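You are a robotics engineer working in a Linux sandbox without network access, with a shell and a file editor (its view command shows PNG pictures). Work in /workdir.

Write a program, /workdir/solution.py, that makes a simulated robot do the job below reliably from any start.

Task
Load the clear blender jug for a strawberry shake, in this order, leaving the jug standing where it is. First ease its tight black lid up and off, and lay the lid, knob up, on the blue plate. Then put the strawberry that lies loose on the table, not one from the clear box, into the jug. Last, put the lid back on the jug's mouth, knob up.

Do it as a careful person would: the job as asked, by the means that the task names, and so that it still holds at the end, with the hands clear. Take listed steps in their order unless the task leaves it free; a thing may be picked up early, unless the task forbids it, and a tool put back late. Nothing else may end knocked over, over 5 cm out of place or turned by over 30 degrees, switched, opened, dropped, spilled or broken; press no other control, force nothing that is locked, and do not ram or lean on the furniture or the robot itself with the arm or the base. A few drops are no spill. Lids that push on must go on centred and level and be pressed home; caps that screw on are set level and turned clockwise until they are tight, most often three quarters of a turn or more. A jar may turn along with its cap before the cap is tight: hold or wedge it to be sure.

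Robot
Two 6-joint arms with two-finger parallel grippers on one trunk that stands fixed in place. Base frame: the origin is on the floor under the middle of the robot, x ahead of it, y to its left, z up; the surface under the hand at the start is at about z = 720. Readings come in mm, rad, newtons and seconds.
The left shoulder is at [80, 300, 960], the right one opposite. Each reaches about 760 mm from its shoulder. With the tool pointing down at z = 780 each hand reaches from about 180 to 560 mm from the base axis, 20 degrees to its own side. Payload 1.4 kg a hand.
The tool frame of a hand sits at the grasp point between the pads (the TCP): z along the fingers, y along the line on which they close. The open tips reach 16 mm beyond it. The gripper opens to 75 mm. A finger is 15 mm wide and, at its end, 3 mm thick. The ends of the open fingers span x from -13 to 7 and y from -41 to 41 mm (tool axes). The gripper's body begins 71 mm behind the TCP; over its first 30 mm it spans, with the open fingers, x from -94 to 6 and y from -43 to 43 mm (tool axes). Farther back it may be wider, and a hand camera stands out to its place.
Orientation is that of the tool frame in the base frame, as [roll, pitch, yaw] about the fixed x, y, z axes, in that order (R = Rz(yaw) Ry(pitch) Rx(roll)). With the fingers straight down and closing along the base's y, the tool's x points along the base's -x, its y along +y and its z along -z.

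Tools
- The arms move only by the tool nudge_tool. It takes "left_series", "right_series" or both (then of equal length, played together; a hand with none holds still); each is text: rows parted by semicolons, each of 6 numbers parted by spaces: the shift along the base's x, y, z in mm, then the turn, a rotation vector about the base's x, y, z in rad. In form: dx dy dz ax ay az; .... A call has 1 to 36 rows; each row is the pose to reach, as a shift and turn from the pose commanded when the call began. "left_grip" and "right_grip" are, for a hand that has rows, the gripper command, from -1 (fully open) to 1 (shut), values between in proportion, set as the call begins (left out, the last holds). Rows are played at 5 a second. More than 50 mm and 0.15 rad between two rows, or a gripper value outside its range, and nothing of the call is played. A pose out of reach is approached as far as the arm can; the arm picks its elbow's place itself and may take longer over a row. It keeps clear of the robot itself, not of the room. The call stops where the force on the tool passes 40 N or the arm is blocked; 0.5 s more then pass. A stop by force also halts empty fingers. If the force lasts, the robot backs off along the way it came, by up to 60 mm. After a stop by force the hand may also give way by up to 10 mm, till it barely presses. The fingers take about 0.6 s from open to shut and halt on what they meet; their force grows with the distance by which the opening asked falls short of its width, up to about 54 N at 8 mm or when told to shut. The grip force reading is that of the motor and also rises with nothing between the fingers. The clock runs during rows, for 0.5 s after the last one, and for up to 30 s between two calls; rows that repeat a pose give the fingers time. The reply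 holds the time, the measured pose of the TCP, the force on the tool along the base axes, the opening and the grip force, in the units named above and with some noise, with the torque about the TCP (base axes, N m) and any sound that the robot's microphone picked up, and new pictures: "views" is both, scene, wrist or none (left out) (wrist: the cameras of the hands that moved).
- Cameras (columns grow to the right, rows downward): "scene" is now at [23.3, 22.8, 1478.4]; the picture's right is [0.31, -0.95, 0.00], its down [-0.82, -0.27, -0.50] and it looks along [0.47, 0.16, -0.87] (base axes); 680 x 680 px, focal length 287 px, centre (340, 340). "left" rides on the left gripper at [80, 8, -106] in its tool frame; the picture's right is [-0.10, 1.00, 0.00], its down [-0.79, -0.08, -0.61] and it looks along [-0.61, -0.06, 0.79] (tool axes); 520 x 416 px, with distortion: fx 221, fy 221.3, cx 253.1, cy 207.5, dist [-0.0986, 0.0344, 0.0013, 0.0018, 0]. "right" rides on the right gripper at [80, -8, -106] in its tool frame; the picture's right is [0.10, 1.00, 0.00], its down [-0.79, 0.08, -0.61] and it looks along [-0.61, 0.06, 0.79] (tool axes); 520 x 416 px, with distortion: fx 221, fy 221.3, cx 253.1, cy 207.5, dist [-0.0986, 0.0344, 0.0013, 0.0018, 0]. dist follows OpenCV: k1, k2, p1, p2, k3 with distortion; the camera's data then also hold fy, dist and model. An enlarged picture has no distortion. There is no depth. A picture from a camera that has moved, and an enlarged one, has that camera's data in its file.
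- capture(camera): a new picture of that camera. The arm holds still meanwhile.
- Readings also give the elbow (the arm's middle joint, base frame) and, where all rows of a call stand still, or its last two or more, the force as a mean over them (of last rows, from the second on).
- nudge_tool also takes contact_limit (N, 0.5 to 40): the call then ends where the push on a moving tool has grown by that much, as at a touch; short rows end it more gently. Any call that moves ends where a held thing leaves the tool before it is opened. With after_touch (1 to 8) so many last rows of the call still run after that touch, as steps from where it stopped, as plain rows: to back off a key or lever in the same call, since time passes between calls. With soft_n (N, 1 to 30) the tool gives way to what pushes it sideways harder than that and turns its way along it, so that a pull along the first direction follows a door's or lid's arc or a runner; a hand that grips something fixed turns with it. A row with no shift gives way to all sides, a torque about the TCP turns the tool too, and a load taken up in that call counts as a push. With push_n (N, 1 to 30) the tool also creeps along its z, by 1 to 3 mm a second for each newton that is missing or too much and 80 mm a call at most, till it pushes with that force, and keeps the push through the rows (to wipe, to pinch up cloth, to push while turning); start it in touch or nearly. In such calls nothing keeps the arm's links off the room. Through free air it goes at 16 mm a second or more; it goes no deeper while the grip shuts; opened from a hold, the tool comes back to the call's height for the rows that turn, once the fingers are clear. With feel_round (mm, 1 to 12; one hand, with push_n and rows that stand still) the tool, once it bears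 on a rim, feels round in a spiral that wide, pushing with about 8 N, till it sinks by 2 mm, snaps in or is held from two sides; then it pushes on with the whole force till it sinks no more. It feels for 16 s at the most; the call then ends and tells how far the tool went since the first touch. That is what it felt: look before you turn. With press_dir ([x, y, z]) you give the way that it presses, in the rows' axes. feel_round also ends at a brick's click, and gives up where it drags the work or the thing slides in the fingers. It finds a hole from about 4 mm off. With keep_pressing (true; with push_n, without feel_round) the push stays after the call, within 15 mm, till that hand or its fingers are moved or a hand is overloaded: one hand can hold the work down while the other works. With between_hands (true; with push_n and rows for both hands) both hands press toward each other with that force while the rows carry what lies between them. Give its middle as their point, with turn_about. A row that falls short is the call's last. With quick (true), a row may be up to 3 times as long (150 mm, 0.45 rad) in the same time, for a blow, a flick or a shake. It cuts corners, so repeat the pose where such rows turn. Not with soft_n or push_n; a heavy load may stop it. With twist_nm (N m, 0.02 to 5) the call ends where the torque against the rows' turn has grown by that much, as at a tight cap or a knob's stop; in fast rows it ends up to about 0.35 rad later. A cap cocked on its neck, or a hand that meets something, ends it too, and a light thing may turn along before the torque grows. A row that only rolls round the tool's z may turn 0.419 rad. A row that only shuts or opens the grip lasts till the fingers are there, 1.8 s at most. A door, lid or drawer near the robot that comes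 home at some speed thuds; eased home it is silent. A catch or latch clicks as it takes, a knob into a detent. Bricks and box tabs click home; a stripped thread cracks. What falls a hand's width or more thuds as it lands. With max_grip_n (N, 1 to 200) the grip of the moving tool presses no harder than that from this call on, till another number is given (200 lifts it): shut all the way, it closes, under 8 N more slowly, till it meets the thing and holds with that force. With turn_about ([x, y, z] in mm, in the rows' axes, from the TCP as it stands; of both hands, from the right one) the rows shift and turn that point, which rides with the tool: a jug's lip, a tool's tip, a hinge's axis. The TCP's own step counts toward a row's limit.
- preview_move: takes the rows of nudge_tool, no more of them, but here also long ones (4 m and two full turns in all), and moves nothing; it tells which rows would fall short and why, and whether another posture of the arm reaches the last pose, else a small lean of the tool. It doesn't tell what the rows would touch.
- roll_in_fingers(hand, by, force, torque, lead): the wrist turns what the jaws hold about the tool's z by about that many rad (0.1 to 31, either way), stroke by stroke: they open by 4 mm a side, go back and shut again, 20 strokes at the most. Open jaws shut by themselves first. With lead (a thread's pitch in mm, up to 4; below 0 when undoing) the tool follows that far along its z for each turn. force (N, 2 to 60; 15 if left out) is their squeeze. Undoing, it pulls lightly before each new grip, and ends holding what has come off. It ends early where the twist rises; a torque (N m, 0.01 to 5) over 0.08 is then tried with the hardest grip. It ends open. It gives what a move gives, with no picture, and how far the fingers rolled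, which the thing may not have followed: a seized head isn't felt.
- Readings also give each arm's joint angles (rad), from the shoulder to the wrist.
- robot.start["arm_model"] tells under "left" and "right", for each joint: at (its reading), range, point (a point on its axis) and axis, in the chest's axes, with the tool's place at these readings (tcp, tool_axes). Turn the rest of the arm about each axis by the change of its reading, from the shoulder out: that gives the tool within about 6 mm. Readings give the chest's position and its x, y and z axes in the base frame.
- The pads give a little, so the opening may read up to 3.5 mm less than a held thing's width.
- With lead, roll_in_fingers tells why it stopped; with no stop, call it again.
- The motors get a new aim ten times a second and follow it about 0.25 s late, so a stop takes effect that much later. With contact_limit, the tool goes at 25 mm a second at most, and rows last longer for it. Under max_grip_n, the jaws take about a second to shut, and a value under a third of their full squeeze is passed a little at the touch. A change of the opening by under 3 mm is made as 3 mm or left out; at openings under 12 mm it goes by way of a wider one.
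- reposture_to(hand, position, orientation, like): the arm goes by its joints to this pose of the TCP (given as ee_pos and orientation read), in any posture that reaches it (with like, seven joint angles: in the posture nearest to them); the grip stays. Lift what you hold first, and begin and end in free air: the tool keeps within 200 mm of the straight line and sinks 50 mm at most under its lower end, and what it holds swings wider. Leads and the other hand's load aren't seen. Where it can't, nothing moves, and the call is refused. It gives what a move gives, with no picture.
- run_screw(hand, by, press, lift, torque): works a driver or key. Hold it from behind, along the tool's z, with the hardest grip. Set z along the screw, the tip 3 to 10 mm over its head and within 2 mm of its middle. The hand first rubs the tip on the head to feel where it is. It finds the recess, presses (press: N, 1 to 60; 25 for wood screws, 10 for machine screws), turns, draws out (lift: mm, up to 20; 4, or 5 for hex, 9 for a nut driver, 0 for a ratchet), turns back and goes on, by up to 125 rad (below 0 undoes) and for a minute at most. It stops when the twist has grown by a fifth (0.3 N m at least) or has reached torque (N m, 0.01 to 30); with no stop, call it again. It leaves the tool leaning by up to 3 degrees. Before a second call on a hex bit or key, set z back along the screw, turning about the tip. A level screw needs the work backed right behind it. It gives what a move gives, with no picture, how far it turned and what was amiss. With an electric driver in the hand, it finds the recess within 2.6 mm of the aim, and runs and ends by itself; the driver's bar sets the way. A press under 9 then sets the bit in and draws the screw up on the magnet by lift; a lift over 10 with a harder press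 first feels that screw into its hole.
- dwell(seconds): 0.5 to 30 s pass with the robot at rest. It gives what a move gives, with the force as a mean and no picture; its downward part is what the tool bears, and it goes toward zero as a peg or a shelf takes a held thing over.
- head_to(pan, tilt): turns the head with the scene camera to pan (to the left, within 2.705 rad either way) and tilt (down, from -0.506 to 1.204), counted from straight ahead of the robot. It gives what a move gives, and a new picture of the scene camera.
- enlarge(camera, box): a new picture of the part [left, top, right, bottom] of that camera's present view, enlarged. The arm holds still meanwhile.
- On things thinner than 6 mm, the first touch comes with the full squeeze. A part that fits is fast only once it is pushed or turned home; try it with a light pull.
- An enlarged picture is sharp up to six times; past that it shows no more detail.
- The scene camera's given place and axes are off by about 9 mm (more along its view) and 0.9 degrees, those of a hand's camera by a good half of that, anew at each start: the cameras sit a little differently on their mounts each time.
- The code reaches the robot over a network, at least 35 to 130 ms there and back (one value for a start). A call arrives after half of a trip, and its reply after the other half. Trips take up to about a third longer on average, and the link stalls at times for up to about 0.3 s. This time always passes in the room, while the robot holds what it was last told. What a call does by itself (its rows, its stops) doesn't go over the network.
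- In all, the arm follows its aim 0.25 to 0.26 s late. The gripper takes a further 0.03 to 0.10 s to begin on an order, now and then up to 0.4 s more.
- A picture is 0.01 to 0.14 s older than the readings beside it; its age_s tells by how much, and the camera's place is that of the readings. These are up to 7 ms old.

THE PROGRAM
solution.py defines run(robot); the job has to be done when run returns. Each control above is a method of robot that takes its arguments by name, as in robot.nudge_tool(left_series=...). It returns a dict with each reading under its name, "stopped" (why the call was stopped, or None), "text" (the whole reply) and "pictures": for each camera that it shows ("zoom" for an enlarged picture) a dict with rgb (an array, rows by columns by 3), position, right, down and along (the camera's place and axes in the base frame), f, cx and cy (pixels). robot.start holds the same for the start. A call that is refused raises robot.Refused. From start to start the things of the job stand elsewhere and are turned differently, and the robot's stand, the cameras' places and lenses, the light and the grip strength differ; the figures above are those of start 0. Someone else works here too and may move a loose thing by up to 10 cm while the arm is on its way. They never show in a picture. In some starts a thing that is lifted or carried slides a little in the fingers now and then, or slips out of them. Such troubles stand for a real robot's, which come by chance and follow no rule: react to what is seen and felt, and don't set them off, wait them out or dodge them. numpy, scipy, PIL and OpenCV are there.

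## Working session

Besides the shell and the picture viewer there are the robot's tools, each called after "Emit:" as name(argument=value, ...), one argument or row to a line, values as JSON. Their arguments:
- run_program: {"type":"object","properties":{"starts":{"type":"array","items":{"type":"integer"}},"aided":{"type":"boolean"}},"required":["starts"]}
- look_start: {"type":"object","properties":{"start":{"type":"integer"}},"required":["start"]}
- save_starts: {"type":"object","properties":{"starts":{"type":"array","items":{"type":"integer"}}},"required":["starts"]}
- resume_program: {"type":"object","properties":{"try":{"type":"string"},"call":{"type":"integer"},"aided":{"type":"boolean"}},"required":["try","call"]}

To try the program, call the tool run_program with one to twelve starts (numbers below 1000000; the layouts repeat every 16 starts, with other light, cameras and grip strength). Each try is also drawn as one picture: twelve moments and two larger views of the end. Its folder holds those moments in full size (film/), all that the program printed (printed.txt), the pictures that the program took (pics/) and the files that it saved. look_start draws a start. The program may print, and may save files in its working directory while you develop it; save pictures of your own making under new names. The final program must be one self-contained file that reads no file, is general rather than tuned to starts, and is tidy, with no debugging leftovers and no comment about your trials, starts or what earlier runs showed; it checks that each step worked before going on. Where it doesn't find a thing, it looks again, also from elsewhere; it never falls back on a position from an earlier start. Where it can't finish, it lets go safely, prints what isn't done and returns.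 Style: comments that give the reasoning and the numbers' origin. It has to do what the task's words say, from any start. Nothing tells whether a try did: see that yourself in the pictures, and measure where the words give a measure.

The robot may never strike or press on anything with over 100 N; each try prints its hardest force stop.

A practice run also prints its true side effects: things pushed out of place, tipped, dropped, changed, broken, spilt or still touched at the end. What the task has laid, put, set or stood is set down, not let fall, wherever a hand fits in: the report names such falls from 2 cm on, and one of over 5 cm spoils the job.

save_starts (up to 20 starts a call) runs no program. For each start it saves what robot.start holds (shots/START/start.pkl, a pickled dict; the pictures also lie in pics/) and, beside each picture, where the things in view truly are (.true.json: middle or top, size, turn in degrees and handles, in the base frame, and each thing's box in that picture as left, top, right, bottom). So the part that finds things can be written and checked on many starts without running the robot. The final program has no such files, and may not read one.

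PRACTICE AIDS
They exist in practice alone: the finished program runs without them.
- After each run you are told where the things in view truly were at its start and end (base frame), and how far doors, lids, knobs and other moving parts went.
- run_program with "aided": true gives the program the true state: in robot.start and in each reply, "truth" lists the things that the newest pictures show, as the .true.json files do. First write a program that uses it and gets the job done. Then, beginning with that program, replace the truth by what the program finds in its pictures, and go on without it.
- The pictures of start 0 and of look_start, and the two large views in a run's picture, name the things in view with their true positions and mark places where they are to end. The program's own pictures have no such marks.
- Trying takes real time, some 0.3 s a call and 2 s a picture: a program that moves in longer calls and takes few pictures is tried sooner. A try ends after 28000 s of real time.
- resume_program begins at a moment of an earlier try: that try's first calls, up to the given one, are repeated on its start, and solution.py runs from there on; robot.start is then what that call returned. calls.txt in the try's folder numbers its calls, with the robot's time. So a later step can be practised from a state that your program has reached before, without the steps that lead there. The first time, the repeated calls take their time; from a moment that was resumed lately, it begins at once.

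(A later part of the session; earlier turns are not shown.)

View /tmp/m.png

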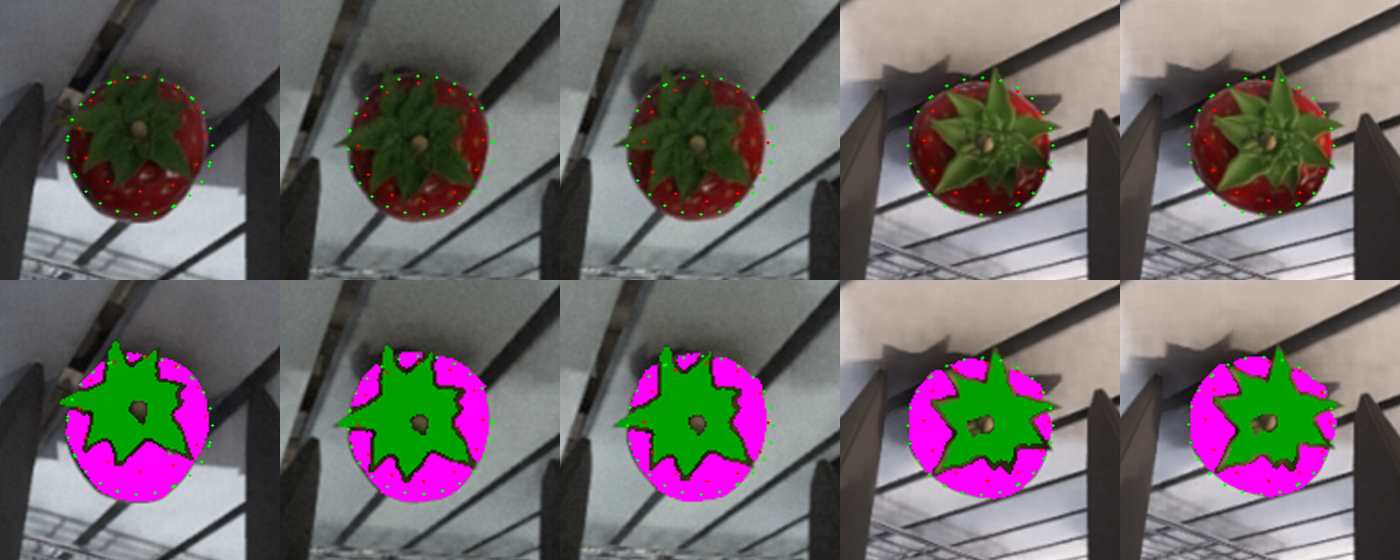

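```bash
cd /workdir && ls dev && cat dev/build.sh dev/tail.py && wc -l dev/vis.py dev/main.py && cat dev/vis.py
```

```text
b.sh
base.py
berryviews.pkl
build.sh
data.py
droptest.py
e.py
ed.py
ends.py
exp1.py
exp2.py
grips.py
m.png
m0.png
m1.png
m2.png
m3.png
main.py
mont.py
newberry.py
offs.py
old
pinches.py
rolled.pkl
sh.sh
steps.py
t.py
t10.py
t11.py
t12.py
t13.py
t14.py
t15.py
t16.py
t2.py
t3.py
t4.py
t5.py
t6.py
t7.py
t8.py
t9.py
tail.py
util.py
vis.py
cd /workdir; cat dev/vis.py dev/main.py dev/tail.py > solution.py; python3 -c "import ast;ast.parse(open('solution.py').read())"

# ---- development wrapper
import pickle as _pk
np.set_printoptions(precision=1, suppress=True, linewidth=200)
_OUT=open('log.txt','w')
def LOG_OUTLINE(*a): pass
def LOG(*a):
    def f(x):
        if isinstance(x,tuple): return ' '.join(str(f(y)) for y in x)
        if isinstance(x,np.ndarray) and x.shape==(5,): return '%s %s'%(x[:3],np.degrees(x[3:]))
        return '%.2f'%x if isinstance(x,float) else x
    _OUT.write(' '.join(str(f(x)) for x in a)+'\n'); _OUT.flush()
class _Logged:
    def __init__(s,robot):
        s.r=robot; s.start=robot.start; s.Refused=robot.Refused; s.log=[('start',{},s.strip(robot.start))]; s.n=0
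    def strip(s,r):
        d=dict(r)
        if 'pictures' in d: d['pictures']={k:{a:b for a,b in p.items() if a!='rgb'} for k,p in d['pictures'].items()}
        return d
    def __getattr__(s,n):
        def f(**k):
            r=getattr(s.r,n)(**k); s.log.append((n,k,s.strip(r))); s.n+=1
            if n in ('capture','enlarge'):
                LOG('  #%d'%s.n,n,k['camera'],'|',' | '.join('%s %s t%s y%s'%(t['name'].split()[-1],[int(c) for c in t['centre']],t.get('tilt'),int(t.get('yaw',0))) for t in r.get('truth') or [] if t['name'] in ('blender lid','blender jug','strawberry','side plate')))
            for l in r['text'].split('\n'):
                if l.startswith('heard') or 'out of reach' in l: LOG('     #%d'%s.n,l)
            return r
        return f
_run=run
def run(robot):
    L=_Logged(robot)
    try: _run(L)
    finally:
        _pk.dump(L.log,open('log.pkl','wb'))
  406 dev/vis.py
  856 dev/main.py
 1262 total
"""Load the blender jug: lid onto the plate, strawberry into the jug, lid back on.

The head camera finds the things and checks the result of each step. Its picture and the
arms' readings disagree by a centimetre or two, so the hand cameras guide every grasp, and
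each arm first looks at the seated lid to learn where the jug's mouth is in its own readings.
All things are located by fitting the outline of a body of revolution to a picture.
Units are mm, rad and N; poses are in the base frame.
"""
from itertools import product

import cv2
import numpy as np
from scipy.spatial.transform import Rotation

UP = np.array([0.0, 0.0, 1.0])


def turn(vector):
    return Rotation.from_rotvec(vector).as_matrix()


def turn_of(matrix):
    return Rotation.from_matrix(matrix).as_rotvec()


def unit(vector):
    return np.asarray(vector, float) / np.linalg.norm(vector, axis=-1, keepdims=True)


def level_direction(angle):
    return np.stack([np.cos(angle), np.sin(angle), 0 * angle], -1)


def apart(a, b):
    """The horizontal distance between two places."""
    return np.hypot(a[0] - b[0], a[1] - b[1])


def revolve(profile, count=90):
    """Points of a body of revolution about z, from (radius, height) pairs."""
    around = level_direction(np.linspace(0, 2 * np.pi, count, endpoint=False))
    return np.vstack([radius * around + height * UP for radius, height in profile])


def grid(x, y, step, heights=(0,)):
    return np.array([[a, b, c] for a in np.arange(-x, x + 1, step)
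                     for b in np.arange(-y, y + 1, step) for c in heights], float)


def block(low, high):
    """Points that fill a box, at most 12 mm apart."""
    ticks = [np.linspace(a, b, int(np.ceil((b - a) / 12)) + 1) for a, b in zip(low, high)]
    return np.stack(np.meshgrid(*ticks), -1).reshape(-1, 3)


# ---------------------------------------------------------------------------------------
# Shapes. The table's height is given; the things' sizes are measured from their pictures.

TABLE = 720.0
JUG_HEIGHT = 205.0
MOUTH = TABLE + JUG_HEIGHT
WALL_RADIUS = 66.5   # middle of the jug's 3 mm wall
FOOT_RADIUS = 51.0   # the dark ring that the jug stands on
# Centre line of the 18 mm handle, from the middle of the mouth, when it points along x.
HANDLE = np.array([[r, 0, -depth] for r, depth in [
    (76, 28), (86, 28), (96, 29), (105, 37), (108, 50), (107, 65),
    (106, 80), (105, 95), (103, 108), (95, 119), (84, 122), (74, 122)]], float)
HANDLE_RADIUS = 9.0

# The lid's origin is the middle of the face that rests on the jug's rim. It is split into
# convex parts: top, knob and the skirt that goes into the mouth (with 3 mm of play).
# A lid pose is (x, y, z, lean about x, lean about y).
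LID = [revolve([(73.5, 0.4), (73.5, 8.2), (72.3, 10.3), (70.6, 11.2), (24, 16)]),
       revolve([(24.6, 16), (24.6, 21.9), (22.9, 24.6), (18, 25.2)], 30),
       revolve([(62, 0), (62, -12.5)])]
KNOB_FOOT = 16.0      # the knob is only 9 mm tall, so the fingertips go right down to its foot
LID_ON_PLATE = 19.0   # the skirt's depth plus the thickness of the plate's floor
PLATE = [revolve([(99, 17), (99, 20)])]

# The strawberry is a blunt cone along x with its origin in the widest ring, near its crown of
# leaves. It is a little wider than tall. Its pose is (x, y, z, yaw, pitch).
BERRY_AXES = np.eye(3)[[1, 2, 0]] * [1, 1.04, 0.98] @ turn([0, 0.18, 0]).T
BERRY = revolve([(3, -38), (6.5, -36), (11.5, -30), (15.4, -22.5), (19.5, -14), (21.4, -7.5), (22, -3), (22, 1),
                 (21.3, 5.5), (19.8, 9.5), (13.6, 13)], 24) @ BERRY_AXES
CROWN = revolve([(17, 16)], 12) @ BERRY_AXES
# It rests with its tip raised or, once it has been nudged or has fallen, on its flank or its crown.
BERRY_WAYS = list(product(np.radians(np.arange(0, 360, 6)), (0.0, -0.65, 1.4)))
BERRY_RADIUS = 21.5
BERRY_AREA = 1800.0   # of its outline, in mm^2
RED = 0.17            # half of its redness when it is seen through the jug
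DULL_RED = 0.11       # of its shaded underside, which mirrors the table
BERRY_IN_JUG = 47.0   # height of its middle over the table when it lies on the jug's floor

# The middle and the half sizes of the part of the table that the arms can work on.
WORK_MIDDLE = np.array([520.0, 0.0, 0.0])
WORK_HALF = (280, 600)


def lid_rotation(pose):
    return turn([pose[3], pose[4], 0.0])


def berry_rotation(pose):
    return turn(pose[3] * UP) @ turn([0.0, pose[4], 0.0])


# ---------------------------------------------------------------------------------------
# Seeing

class View:
    """One picture with its camera; shift corrects the camera's place."""

    def __init__(self, picture, shift=(0, 0, 0)):
        self.rgb = np.asarray(picture["rgb"])
        self.size = np.array(self.rgb.shape[1::-1])
        self.eye = np.asarray(picture["position"], float) + shift
        self.axes = Rotation.from_matrix([picture["right"], picture["down"], picture["along"]]).as_matrix()
        self.f = np.array([picture["f"], picture.get("fy") or picture["f"]], float)
        self.centre = np.array([picture["cx"], picture["cy"]], float)
        self.dist = np.zeros(5) if picture.get("dist") is None else np.asarray(picture["dist"], float)

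    def pixel(self, points):
        local = (np.asarray(points, float) - self.eye) @ self.axes.T
        depth = np.maximum(local[..., 2], 1.0)
        x, y = local[..., 0] / depth, local[..., 1] / depth
        k1, k2, p1, p2, k3 = self.dist
        r2 = x * x + y * y
        gain = 1 + r2 * (k1 + r2 * (k2 + r2 * k3))
        bent = np.stack([x * gain + 2 * p1 * x * y + p2 * (r2 + 2 * x * x),
                         y * gain + p1 * (r2 + 2 * y * y) + 2 * p2 * x * y], -1)
        return bent * self.f + self.centre

    def ray(self, pixels):
        flat = (np.reshape(pixels, (-1, 1, 2)) - self.centre) / self.f
        xy = cv2.undistortPoints(flat, np.eye(3), self.dist).reshape(np.shape(pixels))
        return unit(np.concatenate([xy, np.ones_like(xy[..., :1])], -1) @ self.axes)

    def on_plane(self, pixels, z):
        ray = self.ray(pixels)
        return self.eye + ray * (z - self.eye[2]) / np.minimum(ray[..., 2:], -1e-6)

    def pixel_area(self, point):
        """How many mm^2 a pixel covers at that point, square to the line of sight."""
        a, b, c = self.ray(self.pixel(point) + np.array([[0, 0], [1, 0], [0, 1]]))
        return np.linalg.norm(np.cross(b - a, c - a)) * np.sum((point - self.eye) ** 2)

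    def shows(self, pixels):
        return np.all((pixels >= 2) & (pixels < self.size - 3), -1)

    # The colour measures are ratios, so that exposure and shadows hardly change them.
    # The 20 grey levels added to each divisor keep the grain of dark pixels from counting.

    def channels(self):
        return cv2.GaussianBlur(self.rgb.astype(np.float32), (0, 0), 0.7).transpose(2, 0, 1)

    def lightness(self):
        """Low on black things; higher on anything that is brighter or has a colour."""
        rgb = self.channels() + 20
        return np.log(rgb.max(0)) + 1 - rgb.min(0) / rgb.max(0)

    def blueness(self):
        r, _, b = self.channels()
        return (b - r) / (b + 20)

    def redness(self):
        """0.65 on a strawberry, 0.3 on one behind glass; yellowish things like wood stay near 0."""
        r, g, b = self.channels()
        return (r - np.maximum(g, b) - np.maximum(g - b, 0)) / (r + 20)

    def greenness(self):
        r, g, b = self.channels()
        return (g - np.maximum(r, b)) / (g + 20)

    def blackness(self):
        """1 on dark pixels without colour, falling to 0 on bright or coloured ones."""
        colour = np.maximum(self.blueness(), self.redness())
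        return np.clip((150 - self.channels().max(0)) / 60, 0, 1) * np.clip((0.4 - colour) / 0.15, 0, 1)


def sample(image, pixels):
    """The image's values at these pixels, in batches that cv2.remap can take."""
    where = np.asarray(pixels, np.float32).reshape(-1, pixels.shape[-2], 2)
    values = [cv2.remap(image, where[i:i + 30000], None, cv2.INTER_LINEAR, borderMode=cv2.BORDER_REPLICATE)
              for i in range(0, len(where), 30000)]
    return np.vstack(values).reshape(pixels.shape[:-1])


def edge_offsets(image, pixels, normals, reach):
    """For each outline point: how far out along its normal the image steps up, and by how much.

    A step has to be sharp and to last for 6 pixels, which rules out thin highlights.
    """
    n = 12
    steps = np.arange(-reach - 6.5, reach + 6.6, 0.5)
    side = normals[:, ::-1] * [1, -1]
    lines = pixels[:, None] + normals[:, None] * steps[:, None]
    profile = sum(sample(image, lines + side[:, None] * k) for k in (-1, 0, 1)) / 3
    window = np.lib.stride_tricks.sliding_window_view(profile, 2 * n + 1, axis=1)
    sharp = window[..., n + 2] - window[..., n - 2]
    lasting = window[..., n + 3:].min(-1) - np.median(window[..., :n - 1], -1)
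    steps = steps[n:-n]
    merit = np.sqrt(np.maximum(sharp, 0) * np.maximum(lasting, 0)) * (1 - 0.5 * (steps / reach) ** 2)
    best = 1 + np.argmax(merit[:, 1:-1], 1)
    each = np.arange(len(best))
    a, b, c = (sharp[each, best + k] for k in (-1, 0, 1))
    between = np.clip((a - c) / np.minimum(2 * (a - 2 * b + c), -1e-6), -1, 1)
    return steps[best] + 0.5 * between, np.minimum(b, lasting[each, best])


def fit_edges(view, image, outline, start, spread, reaches):
    """Moves a model's outline onto the image's edges by robust least squares.

    outline(values) gives a function that places the outline's points, and their normals in
    the picture. spread is how far each value is expected from start; reaches is the search
    range in pixels of each round. Returns the values and the share of the outline that lies
    on an edge, which is the measure of whether the thing is really there.
    """
    start, spread = np.asarray(start, float), np.asarray(spread, float)
    values = start.copy()
    for reach in reaches:
        place, normals = outline(values)
        pixels = view.pixel(place(values))
        offsets, rise = edge_offsets(image, pixels, normals, reach)
        trust = np.clip(rise / 0.1 - 1, 0, 1) * view.shows(pixels)   # steps under 0.1 are grain
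        slopes = 100 * np.stack([np.sum((view.pixel(place(values + d)) - pixels) * normals, 1)
                                 for d in np.diag(spread / 100)], 1)
        step = np.zeros(len(values))
        for width in (reach, reach / 2, reach / 3, max(reach / 4, 0.7)):
            weighted = slopes.T * trust / (1 + ((offsets - slopes @ step) / width) ** 2) ** 2
            step = np.linalg.solve(weighted @ slopes + np.eye(len(values)),
                                   weighted @ offsets + (start - values) / spread)
        values += step * spread
    on_edge = (np.abs(offsets - slopes @ step) < 1.2) & (trust > 0.3)
    LOG_OUTLINE(pixels, on_edge)
    return values, on_edge.mean()


def outward_normals(curve, tangents):
    normals = unit(tangents)[:, ::-1] * [1, -1]
    return normals * np.sign(np.sum(normals * (curve - curve.mean(0))))


def silhouette(view, points):
    """Which points of a convex body form its outline, and the outline's normals."""
    pixels = view.pixel(points)
    index = cv2.convexHull(pixels.astype(np.float32), returnPoints=False).ravel()
    hull = pixels[index]
    return index, outward_normals(hull, np.roll(hull, -1, 0) - np.roll(hull, 1, 0))


def fit_body(view, image, parts, rotation, start, spread, reach):
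    """Fits a body made of convex parts that is lower in the image than its surroundings."""
    def outline(values):
        placed = [part @ rotation(values).T + values[:3] for part in parts]
        found = [silhouette(view, points) for points in placed]
        hulls = [view.pixel(points[index]).astype(np.float32) for points, (index, _) in zip(placed, found)]
        free = np.array([all(cv2.pointPolygonTest(other, p.tolist(), True) < -1.5
                             for other in hulls if other is not hull) for hull in hulls for p in hull])
        points = np.vstack([part[index] for part, (index, _) in zip(parts, found)])[free]
        return (lambda v: points @ rotation(v).T + v[:3]), np.vstack([n for _, n in found])[free]

    reach = max(4, int(reach * view.f[0] / np.linalg.norm(start[:3] - view.eye)))
    reaches = (reach, max(4, reach * 2 // 3), max(4, reach // 2), 4, 3, 3, 2)
    return fit_edges(view, image, outline, start, spread, reaches)


def seek_body(view, image, inside, parts, rotation, guess, shifts, spread, band):
    """Tries a body at all shifts from the guessed pose and refines the four best.

    A place scores where the image rises across the outline (sampled band mm to either side)
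    and has the right colour, told by inside, within it.
    """
    soft = cv2.GaussianBlur(image, (0, 0), max(0.6, 0.25 * band * view.f[0] / np.linalg.norm(guess[:3] - view.eye)))
    body = parts[0] @ rotation(guess).T
    index, _ = silhouette(view, body + guess[:3])
    rim = body[index][np.linspace(0, len(index) - 1, 40).astype(int)]
    spokes = rim - rim.mean(0)
    places = guess[:3] + shifts[:, None] + rim
    inner, outer = view.pixel(places - band * unit(spokes)), view.pixel(places + band * unit(spokes))
    rise = np.clip((sample(soft, outer) - sample(soft, inner)) / 0.4, 0, 1)
    core = sample(inside, view.pixel((places - 0.4 * spokes)[:, ::2])).mean(1)
    score = np.where(view.shows(outer), rise * sample(inside, inner), 0.2).mean(1) * (0.5 + 0.5 * core)
    fits = []
    for _ in range(min(4, len(shifts))):
        best = shifts[np.argmax(score)]
        score[np.linalg.norm(shifts - best, axis=1) < 1.5 * band] = -1
        fits.append(fit_body(view, image, parts, rotation, guess + np.r_[best, 0, 0], spread, 1.6 * band))
    return max(fits, key=lambda fit: fit[1])


HERE = np.zeros((1, 3))               # no shifts: the guess is only refined
FREE = (10, 10, 10, 0.08, 0.08)       # spread of a disc whose height and lean are open
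AT_REST = (10, 10, 10, 0.003, 0.003)  # of one whose lean is known
FLAT = (10, 10, 0.1, 0.001, 0.001)    # and of one that lies level at a known height


def fit_lid(view, guess, shifts, spread=FREE):
    return seek_body(view, view.lightness(), view.blackness(), LID, lid_rotation, guess, shifts, spread, band=5)


def fit_plate(view, guess, shifts):
    blue = view.blueness()   # about 0.6 on the plate; at most 0.25 on white in bluish light
    pose, match = seek_body(view, -blue, np.clip((blue - 0.25) / 0.15, 0, 1), PLATE, lid_rotation,
                            np.r_[guess, 0, 0], shifts, FLAT, band=8)
    return pose[:3], match


def fit_berry(view, spot, ways=BERRY_WAYS):
    """Lays the strawberry's outline over the red patch near spot in each of these ways (yaw, pitch).

    Returns for each way the pose, its overlap with the patch (0 to 1) and a score. The outline
    is almost a triangle and fits tolerably three ways round, so the leaves have a say in that.
    """
    redness, greenness = view.redness(), view.greenness()
    cells, middle = grid(45, 45, 1)[:, :2], spot
    nearness = np.exp(-np.sum(cells ** 2, 1) / 25 ** 2)
    for _ in range(3):   # a window square to the line of sight moves onto the nearest patch
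        sight, distance = unit(middle - view.eye), np.linalg.norm(middle - view.eye)
        across = unit(np.cross(sight, view.axes[1]))
        axes = np.array([across, np.cross(sight, across)])
        pixels = view.pixel(middle + cells @ axes)
        shade, leaves = sample(redness, pixels), sample(greenness, pixels) > 0.08
        red = shade > DULL_RED + max(0, np.median(shade[nearness < 0.05]))   # warm light reddens the table, too
        # Seen end on, the leaves cut the red into islands, which have to count as one patch.
        joined = cv2.dilate((red | leaves).astype(np.uint8).reshape(91, 91), np.ones((5, 5)))
        patches = cv2.connectedComponents(joined)[1].ravel()
        red &= patches == np.argmax(np.bincount(patches, nearness * red))
        middle = middle + cells[red].sum(0) / max(red.sum(), 1) @ axes
    if red.sum() < 0.1 * BERRY_AREA:
        return np.zeros((len(ways), 5)), np.zeros(len(ways)), np.zeros(len(ways))

    def hidden_by(points):
        rays = points - view.eye
        corners = (rays @ axes.T * distance / (rays @ sight)[:, None] - cells[0])[:, ::-1]
        hull = cv2.convexHull(np.round(16 * corners).astype(np.int32))
        return cv2.fillConvexPoly(np.zeros((91, 91), np.uint8), hull, 1, shift=4).ravel() > 0

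    # Its distance follows from the spot's height, good to 2.5 mm, and from its width, good to 3 %.
    trust_in_width = 1 / (1 + (0.03 * distance * sight[2] / 2.5) ** 2)
    poses, overlaps, scores = [], [], []
    for way in ways:
        rot = berry_rotation(np.r_[spot, way])
        body, crown, place = BERRY @ rot.T, CROWN @ rot.T, middle
        drop = (body[:, 2].min() + BERRY_RADIUS) * UP   # rests it on the table, BERRY_RADIUS under the pose
        for _ in range(5):
            covered, leafy = hidden_by(place + body - drop), hidden_by(place + crown - drop)
            if crown.mean(0) @ sight > 0:   # the crown is on the far side
                leafy &= ~covered
            bare = covered & (red | ~(leaves | leafy))
            ray = place + (cells[red].mean(0) - cells[bare].mean(0)) @ axes - view.eye
            by_height, by_width = (spot[2] - view.eye[2]) / ray[2], np.ptp(cells[covered, 0]) / np.ptp(cells[red, 0])
            place = view.eye + ray * (by_height + trust_in_width * (by_width - by_height))
        poses.append(np.r_[place, way])
        overlaps.append(np.sum(bare & red) / np.sum(bare | red))
        scores.append(np.sum(bare & red) / np.sum(covered & ~leaves | red)
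                      + 0.5 * np.sum(leaves & leafy) / (leaves.sum() + leafy.sum() + 200))
    return np.array(poses), np.array(overlaps), np.array(scores)


def fit_foot(view, guess, across):
    """Fits the near arc of the jug's foot, the one edge of the jug not seen through glass."""
    image = view.lightness()
    toward = view.eye - guess
    arc = level_direction(np.arctan2(toward[1], toward[0]) + np.radians(np.linspace(-80, 80, 50)))
    places = guess + grid(across, across, 2)
    soft = cv2.GaussianBlur(image, (0, 0), 1.5)
    on_foot = view.pixel(places[:, None] + FOOT_RADIUS * arc + 9 * UP)
    on_table = view.pixel(places[:, None] + (FOOT_RADIUS + 5) * arc)
    rise = np.clip((sample(soft, on_table) - sample(soft, on_foot)) / 0.4, 0, 1)
    start = places[np.argmax((rise * sample(view.blackness(), on_foot)).mean(1))]

    def place(values):
        return FOOT_RADIUS * arc + np.r_[values, guess[2]]

    def outline(values):
        pixels = view.pixel(place(values))
        return place, outward_normals(pixels, np.gradient(pixels, axis=0))

    values, match = fit_edges(view, image, outline, start[:2], (5, 5), (6, 4, 3, 2))
    return np.r_[values, guess[2]], match


def fit_handle(view, mouth):
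    """The handle's centre line: of all ways it could point, the darkest. Needs the lid off."""
    image = cv2.GaussianBlur(view.lightness(), (0, 0), 5)
    lines = np.array([HANDLE @ turn(yaw * UP).T for yaw in np.radians(np.arange(0, 360, 3))])
    return lines[np.argmin(sample(image, view.pixel(mouth + lines)).mean(1))]


def red_spots(view, z):
    """The red patches of a picture, as places at height z with their areas in strawberries."""
    red = (view.redness() > RED).astype(np.uint8)
    _, _, stats, middles = cv2.connectedComponentsWithStats(red)
    spots = []
    for pixels, middle in zip(stats[1:, cv2.CC_STAT_AREA], middles[1:]):
        place = view.on_plane(middle, z)
        if pixels >= 12 and np.all(np.abs(place - WORK_MIDDLE)[:2] < WORK_HALF):
            spots.append((place, pixels * view.pixel_area(place) / BERRY_AREA))
    return spots


def lone_berries(view, z):
    """Places of red patches of one strawberry's size. Those in the box have red neighbours."""
    spots = red_spots(view, z)
    return [place for place, size in spots if 0.3 < size < 1.7
            and sum(area for other, area in spots if apart(other, place) < 70) < 1.9]
```

```bash
cd /workdir && sed -n 1,420p dev/main.py
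```

```text
# ---------------------------------------------------------------------------------------
# Moving

class Setback(Exception):
    """A step didn't work this time; it is begun again from a fresh look."""


class OutOfReach(Setback):
    """No plan was found; the next try may stretch the arms further."""


# Corners of the fully open finger on the +y side that the hand camera sees in outline, and
# the middle of the fingertips' lower corners (tool frame).
FINGER = np.array([[-35.3, 37.5, -29.9], [-3.2, 37.5, 14.6], [8.8, 38.8, 17.0],
                   [7.4, 45.1, -11.2], [8.2, 60.7, -51.2]])
TIP = np.array([8.0, 0.0, 16.5])
OPEN = 75.0
# Stiffness of the joints in N m/rad, from the way the hand sags under a load.
STIFFNESS = np.array([80, 80, 80, 10, 10, 10])
# The elbow's range for planning. It is straight at 0.24 rad, and near there the soft arm
# overshoots by centimetres and goes on swinging. Folded further than the upper end, the
# arm refuses poses although the joint has range left.
ELBOW = (0.85, 2.72)
ELBOW_AT_NEED = 0.55
BERRY_GRIP = 1.1   # at least: friction then bears four strawberries; soft food dents from 7 N on
TOUCH = 0.45       # empty fingers at rest read up to 0.3 N
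HIGH = MOUTH + 65  # with the TCP this high, the hand and a held strawberry pass over the jug


def hand_rotation(heading, tilt):
    """Fingers down, then raised by tilt toward heading; the camera is on the lower side."""
    return turn(heading * UP) @ turn([0, -tilt, 0]) @ np.diag([-1.0, 1.0, -1.0])


def hand_points(opening):
    """Points that fill the fingers, gripper, wrist, camera and its stalk (tool frame)."""
    half = opening / 2
    finger = np.vstack([block((-10, half, 0), (9, half + 5, 17)), block((-25, half, -15), (9, half + 10, -6)),
                        block((-40, half, -35), (9, half + 17, -25)), block((-55, half, -71), (9, half + 24, -45))])
    return np.vstack([finger, finger * [1, -1, 1], block((-94, -45, -170), (6, 45, -71)),
                      block((-120, -45, -250), (0, 45, -170)), block((6, -15, -120), (60, 15, -96)),
                      block((60, -28, -126), (100, 28, -86))])


class Arm:
    """One arm with its hand camera.

    The joints are soft and stick, so every move is reckoned from the measured pose and not
    from the commanded one: whatever sag there is then stays compensated.
    """

    def __init__(self, robot, side):
        self.robot, self.side = robot, side
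        self.sign = 1 if side == "left" else -1
        model = robot.start["arm_model"][side]
        chest, axes = np.array(robot.start["chest position"]), np.array(robot.start["chest axes"])
        self.used = [i for i, (low, high) in enumerate(model["range"]) if high > low]
        self.home = np.array(model["at"])[self.used]
        self.limits = np.array(model["range"])[self.used] + [0.08, -0.08]
        self.limits[2] = ELBOW
        self.pivots = np.array(model["point"])[self.used] @ axes + chest
        self.hinges = unit(np.array(model["axis"])[self.used] @ axes)
        self.home_pos = np.array(model["tcp"]) @ axes + chest
        self.home_rot = Rotation.from_matrix((np.array(model["tool_axes"]) @ axes).T).as_matrix()
        self.bend = np.eye(3)             # from the tool's read orientation to its true one
        self.camera_shift = np.zeros(3)   # from the camera's given place to its true one
        self.offset = np.zeros(3)         # from the head camera's coordinates to this arm's, at the jug
        self.droop = 0.0                  # by how much a level hand would be lower than it is read to be
        self.way_in = []                  # poses above the work by which the hand has come
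        self.asked = OPEN                 # the opening last asked for
        self.held_width = None            # the opening on what it holds; None when empty
        self.taken_at = None              # way_in and pose of the last grasp
        self.read(robot.start)

    def read(self, reply):
        self.pos = np.array(reply[self.side + "_ee_pos"], float)
        self.read_rot = Rotation.from_euler("xyz", reply[self.side + "_orientation"]).as_matrix()
        self.width, self.squeeze = reply[self.side + "_gripper_width"], reply[self.side + "_gripper_force"]
        self.joints = np.array(reply[self.side + "_joint angles"])[self.used]

    @property
    def rot(self):
        return self.read_rot @ self.bend

    def forward(self, joints):
        """The tool's position, orientation and Jacobian at these joint angles."""
        rot, shift, pivots, hinges = np.eye(3), np.zeros(3), [], []
        for hinge, pivot, angle in zip(self.hinges, self.pivots, joints - self.home):
            pivots.append(rot @ pivot + shift)
            hinges.append(rot @ hinge)
            step = turn(hinge * angle)
            shift, rot = rot @ (pivot - step @ pivot) + shift, rot @ step
        pos = rot @ self.home_pos + shift
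        return pos, rot @ self.home_rot, np.c_[np.cross(hinges, pos - np.array(pivots)), hinges].T

    def reaches(self, pos, rot):
        """Damped least squares within the joints' ranges; a radian counts as 200 mm."""
        joints, scale = self.home.copy(), np.array([1, 1, 1, 200, 200, 200.0])
        for _ in range(40):
            at, facing, slopes = self.forward(joints)
            miss = np.r_[pos - at, turn_of(rot @ self.bend.T @ facing.T)] * scale
            if np.linalg.norm(miss) < 0.5:
                return True
            slopes = slopes * scale[:, None]
            step = np.linalg.solve(slopes.T @ slopes + 25 * np.eye(6), slopes.T @ miss)
            joints = np.clip(joints + step * min(1, 0.3 / np.abs(step).max()), *self.limits.T)
        return False

    def heading_to(self, point):
        return np.arctan2(point[1] - self.pivots[0][1], point[0] - self.pivots[0][0])

    def nudge(self, rows, opening=None):
        """Plays these rows and tells why they were stopped, if they were."""
        order = {self.side + "_series": "; ".join(" ".join("%.4f" % v for v in row) for row in rows)}
        if opening is not None:
            self.asked = min(opening, OPEN)
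            order[self.side + "_grip"] = float(1 - 2 * self.asked / OPEN)
        reply = self.robot.nudge_tool(**order)
        self.read(reply)
        LOG(self.side, 't', reply['t'], 'pos', self.pos, 'by', rows[-1][:3], 'f', np.array(reply[self.side + '_wrist_force']), 'w', self.width, self.squeeze, reply['stopped'] or '')
        return reply["stopped"]

    def set_fingers(self, opening, rows=2):
        self.nudge(np.zeros((rows, 6)), opening)

    def shift(self, by=(0, 0, 0), twist=(0, 0, 0), step=30.0, hold=0, opening=None):
        """One straight move in rows of step mm and 0.11 rad, with hold more rows to settle."""
        total = np.r_[by, twist].astype(float)
        count = min(36 - hold, int(np.ceil(max(np.linalg.norm(by) / step, np.linalg.norm(twist) / 0.11, 1))))
        stopped = self.nudge([total * min(1, (i + 1) / count) for i in range(count + hold)], opening)
        if self.held_width:
            self.check_hold(stopped)
        if stopped:
            raise Setback("the %s arm was stopped: %s" % (self.side, stopped))

    def feel(self):
        """Steadies the grip force, which is read to 0.4 N, by a mean of three."""
        readings = [self.squeeze]
        for _ in range(2):
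            self.read(self.robot.dwell(seconds=0.5))
            readings.append(self.squeeze)
        self.squeeze = np.mean(readings)
        LOG('feel', self.width, readings)

    def close_a_step(self):
        """Asked for a little under 3 mm, the fingers go just 3 mm. Longer steps can overshoot."""
        self.set_fingers(self.width - 2.5)
        if self.squeeze > TOUCH / 2:
            self.feel()

    def check_hold(self, stopped):
        """Fingers that only pinch don't follow a thing that slides, so slack ones close by a step."""
        if self.squeeze < TOUCH or "left the tool" in str(stopped):
            self.feel()
        if self.squeeze < TOUCH and self.asked > 0:
            self.close_a_step()
        # The pads give by up to 3.5 mm; fingers that have shut twice as far have lost their hold.
        if self.squeeze < TOUCH or self.width < self.held_width - 7:
            self.held_width = None
            raise Setback("it slipped out of the %s hand" % self.side)

    def trim(self, pos, rot, **options):
        self.shift(pos - self.pos, turn_of(rot @ self.rot.T), **options)

    def go(self, pos, rot, **options):
        """Goes to a pose in free air. The joints' friction leaves it 5 to 12 mm off, rarely 25."""
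        for _ in range(3):
            self.trim(pos, rot, **options)
            if np.linalg.norm(self.pos - pos) < 12:
                return
        if np.linalg.norm(self.pos - pos) > 25:
            raise Setback("the %s hand doesn't get to its place" % self.side)

    def enter(self, *poses, **options):
        """Goes through poses above the work and keeps them as the way out."""
        self.leave()
        for pose in poses:
            self.go(*pose, **options)
            self.way_in.append(pose)

    def leave(self):
        while self.way_in:
            self.go(*self.way_in[-1], step=20)
            self.way_in.pop()

    def park(self, wide=False):
        """Out of the head camera's view of the table, and higher than anything on it."""
        self.leave()
        if self.pos[2] < HIGH - 40:
            self.trim(np.r_[self.pos[:2], HIGH], self.rot)
        x, y, heading = (150, 500, 1.0) if wide else (260, 400, 0.35)
        self.go(np.array([x, y * self.sign, HIGH + 25]), hand_rotation(heading * self.sign, 0.4),
                step=40, opening=OPEN)

    def press(self, point, force):
        """Adds so many newtons straight down on a held point; returns what isn't lost by sinking.

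        Each joint is wound up by what that force asks of it. Just aiming lower would bend
        the soft wrist and shove the light jug forward.
        """
        slopes = self.forward(self.joints)[2]
        load = -force * np.r_[UP, np.cross(point - self.pos, UP)]
        move = slopes @ (slopes.T @ load / 1000 / STIFFNESS)
        height = self.pos[2]
        self.shift(move[:3], move[3:], step=6)
        return force * np.clip(1 - (self.pos[2] - height) / move[2], 0, 1)

    def pinch(self, narrowest):
        """Closes on a strawberry step by step until the grip is just firm enough.

        A limit on the grip force is passed at the touch, which would bruise it. Its own give
        doses the force instead, by about 2 N a mm. A whole step would be too much once the
        pads touch or are within its 46 mm, so they then go 5 mm back and two steps forward.
        """
        for _ in range(25):
            if self.squeeze >= BERRY_GRIP or self.width < narrowest:
                return
            if self.squeeze > TOUCH or self.width < 46.2:
                self.set_fingers(self.width + 5)
                self.close_a_step()
            self.close_a_step()

    def grasp(self, widths, soft=False):
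        """Closes the fingers and checks by opening and force that they hold the thing as meant."""
        opening = self.asked
        if soft:
            self.pinch(widths[0])
        else:
            self.set_fingers(0, rows=4)
        if self.squeeze < BERRY_GRIP or not widths[0] < self.width < widths[1]:
            self.let_go(opening)
            raise Setback("the %s fingers found no proper hold" % self.side)
        self.held_width, self.taken_at = self.width, (list(self.way_in), (self.pos, self.rot))

    def let_go(self, opening=OPEN):
        self.held_width = None
        self.set_fingers(opening, rows=4)

    def view_of(self, picture):
        view = View(picture, self.read_rot @ self.camera_shift)
        correction = self.rot @ self.read_rot.T
        view.eye = self.pos + correction @ (view.eye - self.pos)
        view.axes = view.axes @ correction.T
        return view

    def look(self):
        return self.view_of(self.robot.capture(camera=self.side)["pictures"][self.side])

    def find_camera(self, view):
        """Learns how the camera sits on its mount from where it sees the fully open fingers."""
        share = np.linspace(0, 1, 14)[:, None]
        edges = [(0, 1, share), (2, 3, np.linspace(0.15, 0.9, 6)[:, None]), (3, 4, share[1:])]
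        points = np.vstack([FINGER[a] + (FINGER[b] - FINGER[a]) * t for a, b, t in edges])
        along = np.vstack([np.tile(unit(FINGER[b] - FINGER[a]), (len(t), 1)) for a, b, t in edges])
        points, along = np.vstack([points, points * [1, -1, 1]]), np.vstack([along, along * [-1, 1, -1]])

        def place(values):
            return self.pos + (points + values) @ self.rot.T

        def outline(values):
            return place, unit(view.pixel(place(values + along)) - view.pixel(place(values)))[:, ::-1] * [1, -1]

        values, match = fit_edges(view, view.lightness(), outline, np.zeros(3), (6, 6, 6), (18, 12, 8, 4, 3))
        LOG('camera', self.side, values, match)
        if match > 0.7:
            self.camera_shift = self.camera_shift - values
        return match > 0.7


# ---------------------------------------------------------------------------------------
# The job

ATTEMPTS = 7          # for each step
CLEAR_VIEW = 0.6      # share of its outline that must match for a thing in plain view,
FAIR_VIEW = 0.45      # for one that is in shadow or mirrors what it lies on,
PART_VIEW = 0.33      # and for one that the hand half hides
NEARBY = grid(9, 9, 3, (-8, -4, 0, 4, 8))   # where a lid is sought that has just been seen
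BERRY_OVERLAP = 0.65   # it is 0.8 or more for a strawberry in plain view
BERRY_OPENING = 71.0   # nine 3 mm steps from here squeeze the 46 mm strawberry by 2 mm
PINCH = np.array([-3.0, 0.0, 2.0])   # middle of the pads' area near the tips (tool frame)


class Job:
    """Places kept here are in the head camera's coordinates; an arm adds its offset."""

    def __init__(self, robot):
        self.robot = robot
        self.left, self.right = self.arms = Arm(robot, "left"), Arm(robot, "right")
        self.head_shift = np.zeros(3)
        self.scene = View(robot.start["pictures"]["scene"])
        self.seat = None     # the lid's pose when it is on the jug
        self.foot = None
        self.handle = np.empty((0, 3))
        self.plate = None
        self.tilt = None     # of the left hand on the lid
        self.lid_in_hand = None
        self.narrowest_pinch = 42.7   # on the strawberry's widest ring, the fingers stop at 43 to 45 mm
        self.seating_force = 5.5   # grows if the lid doesn't go home; a harder press can shift the jug

    # --- finding things

    def close_up(self, point, radius):
        """The head camera's view of so many mm around a point, enlarged six times at most."""
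        scene = self.scene
        half = max(scene.size[0] / 12, radius * scene.f[0] / ((point - scene.eye) @ scene.axes[2]))
        middle = np.clip(scene.pixel(point), half, scene.size - half)
        box = np.round(np.r_[middle - half, middle + half]).tolist()
        return View(self.robot.enlarge(camera="scene", box=box)["pictures"]["zoom"], self.head_shift)

    def jug_view(self):
        return self.close_up(self.seat[:3] - 80 * UP, 170)

    def overviews(self, by_hand=True):
        """Views of the table, each with a way to look closer, for as long as more are wanted:
        from the head, again with the free arms further aside, then from each free hand."""
        free = [arm for arm in self.arms if not arm.held_width]
        for wide in (False, True):
            for arm in free if wide else ():
                arm.park(wide=True)
            self.scene = View(self.robot.capture(camera="scene")["pictures"]["scene"], self.head_shift)
            yield self.scene, self.close_up
        for arm in free if by_hand else ():
            arm.go(np.array([300, 240 * arm.sign, HIGH + 40]), hand_rotation(-0.3 * arm.sign, 0.4), hold=1)
            view = arm.look()
            arm.park()
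            yield view, lambda point, radius, view=view: view

    def find_lid(self, heights, by_hand=True):
        """Seeks the lid at each of these heights; its size in a close view tells the true one."""
        for view, closer in self.overviews(by_hand):
            for height in heights:
                rough, _ = fit_lid(view, np.r_[WORK_MIDDLE + height * UP, 0, 0], grid(*WORK_HALF, 5), FLAT)
                close = closer(rough[:3], 150)
                # Down at the table it is first tried lying flat: its shadow would pull a free fit askew.
                lid, match = fit_lid(close, rough, HERE, FLAT)
                LOG('flat lid', rough[:3], lid, match)
                if height < MOUTH and match > FAIR_VIEW:
                    return lid
                lid, match = fit_lid(close, rough, np.arange(-40, 41, 4)[:, None] * unit(rough[:3] - view.eye))
                LOG('find lid', lid, match)
                if match > CLEAR_VIEW:
                    return lid
        raise Setback("the lid isn't to be seen")

    def find_plate(self):
        for view, closer in self.overviews():
            rough, _ = fit_plate(view, WORK_MIDDLE + TABLE * UP, grid(*WORK_HALF, 8))
            plate, match = fit_plate(closer(rough, 150), rough, grid(16, 16, 8))
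            LOG('find plate', rough, plate, match)
            if match > PART_VIEW:
                return plate
        raise Setback("the plate isn't to be seen")

    def find_berry(self):
        """The loose strawberry's pose and the scores of all ways it could lie; None if it is in the jug."""
        for view, closer in self.overviews():
            if self.berry_in_jug():
                return None
            places = lone_berries(view, TABLE + BERRY_RADIUS)
            for place in sorted(places, key=lambda place: apart(place, self.right.pivots[0])):
                poses, overlaps, scores = fit_berry(closer(place, 60), place)
                best = np.argmax(scores)
                LOG('find berry', place, poses[best], overlaps[best])
                if overlaps[best] > BERRY_OVERLAP:
                    return poses[best], scores
        raise Setback("the loose strawberry isn't to be seen")

    def berry_in_jug(self):
        """Seen from the head, one on the table behind the jug seems 56 mm or more off its axis."""
        spots = [(place, size) for place, size in red_spots(self.jug_view(), TABLE + BERRY_IN_JUG)
                 if apart(place, self.seat) < 70]
        places, sizes = [place for place, _ in spots], [size for _, size in spots]
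        LOG('in jug', sum(sizes), np.average(places, 0, sizes) - self.seat[:3] if spots else '')
        return sum(sizes) > 0.2 and apart(np.average(places, 0, sizes), self.seat) < 48

    def follow_jug(self, view, across, least=0.0):
        """Takes in a shift of the jug that its foot shows, if it is least mm or more."""
        foot, match = fit_foot(view, self.foot, 0)
        if match < 0.7 * self.foot_match:
            foot, match = fit_foot(view, self.foot, across)
        LOG('foot', foot - self.foot, match, self.foot_match)
        if match >= 0.7 * self.foot_match and apart(foot, self.foot) >= least:
            self.seat[:3] += foot - self.foot
            self.foot = foot

    def survey(self):
        for arm in self.arms:
            found = arm.find_camera(arm.view_of(self.robot.start["pictures"][arm.side]))
            arm.park()
            if not found:
                arm.find_camera(arm.look())
        # The head camera's height is corrected so that the seated lid is at its known height.
        self.seat = self.find_lid([MOUTH], by_hand=False)
        self.head_shift = self.head_shift + (MOUTH - self.seat[2]) * UP
        self.seat[2] = MOUTH
        self.plate = self.find_plate()
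        self.foot, self.foot_match = fit_foot(self.jug_view(), self.seat[:3] - JUG_HEIGHT * UP, 6)
        LOG('seat', self.seat, 'foot', self.foot, self.foot_match)
        # From 45 degrees on, the fingertips have their whole width against the low knob.
        self.tilt = self.least_tilt(self.left, 45, 0)
        for arm in (self.right, self.left):
            self.gauge(arm)
        if not self.is_seated(self.find_lid([MOUTH], by_hand=False)):
            raise Setback("the jug has moved while the arms took its measure")

    def least_tilt(self, arm, lowest, short):
        """The hand's smallest tilt, from lowest degrees on, with which it gets well above the
        jug and to so many mm short of its axis."""
        heading = arm.heading_to(self.seat)
        for tilt in np.radians(np.arange(lowest, 70, 3)):
            if arm.reaches(self.seat[:3] + 100 * UP - short * level_direction(heading), hand_rotation(heading, tilt)):
                return tilt
        raise OutOfReach("the jug is out of the %s arm's reach" % arm.side)

    def look_at_lid(self, arm, lid, heading, tilt, short):
        """Hovers 70 mm over the lid and a little short of it, where the hand camera shows all of it."""
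        rot = hand_rotation(heading, tilt)
        hover = lid[:3] + 70 * UP - short * level_direction(heading) - rot @ TIP
        arm.enter((np.r_[hover[:2], MOUTH + 90], rot), opening=OPEN, hold=1)
```

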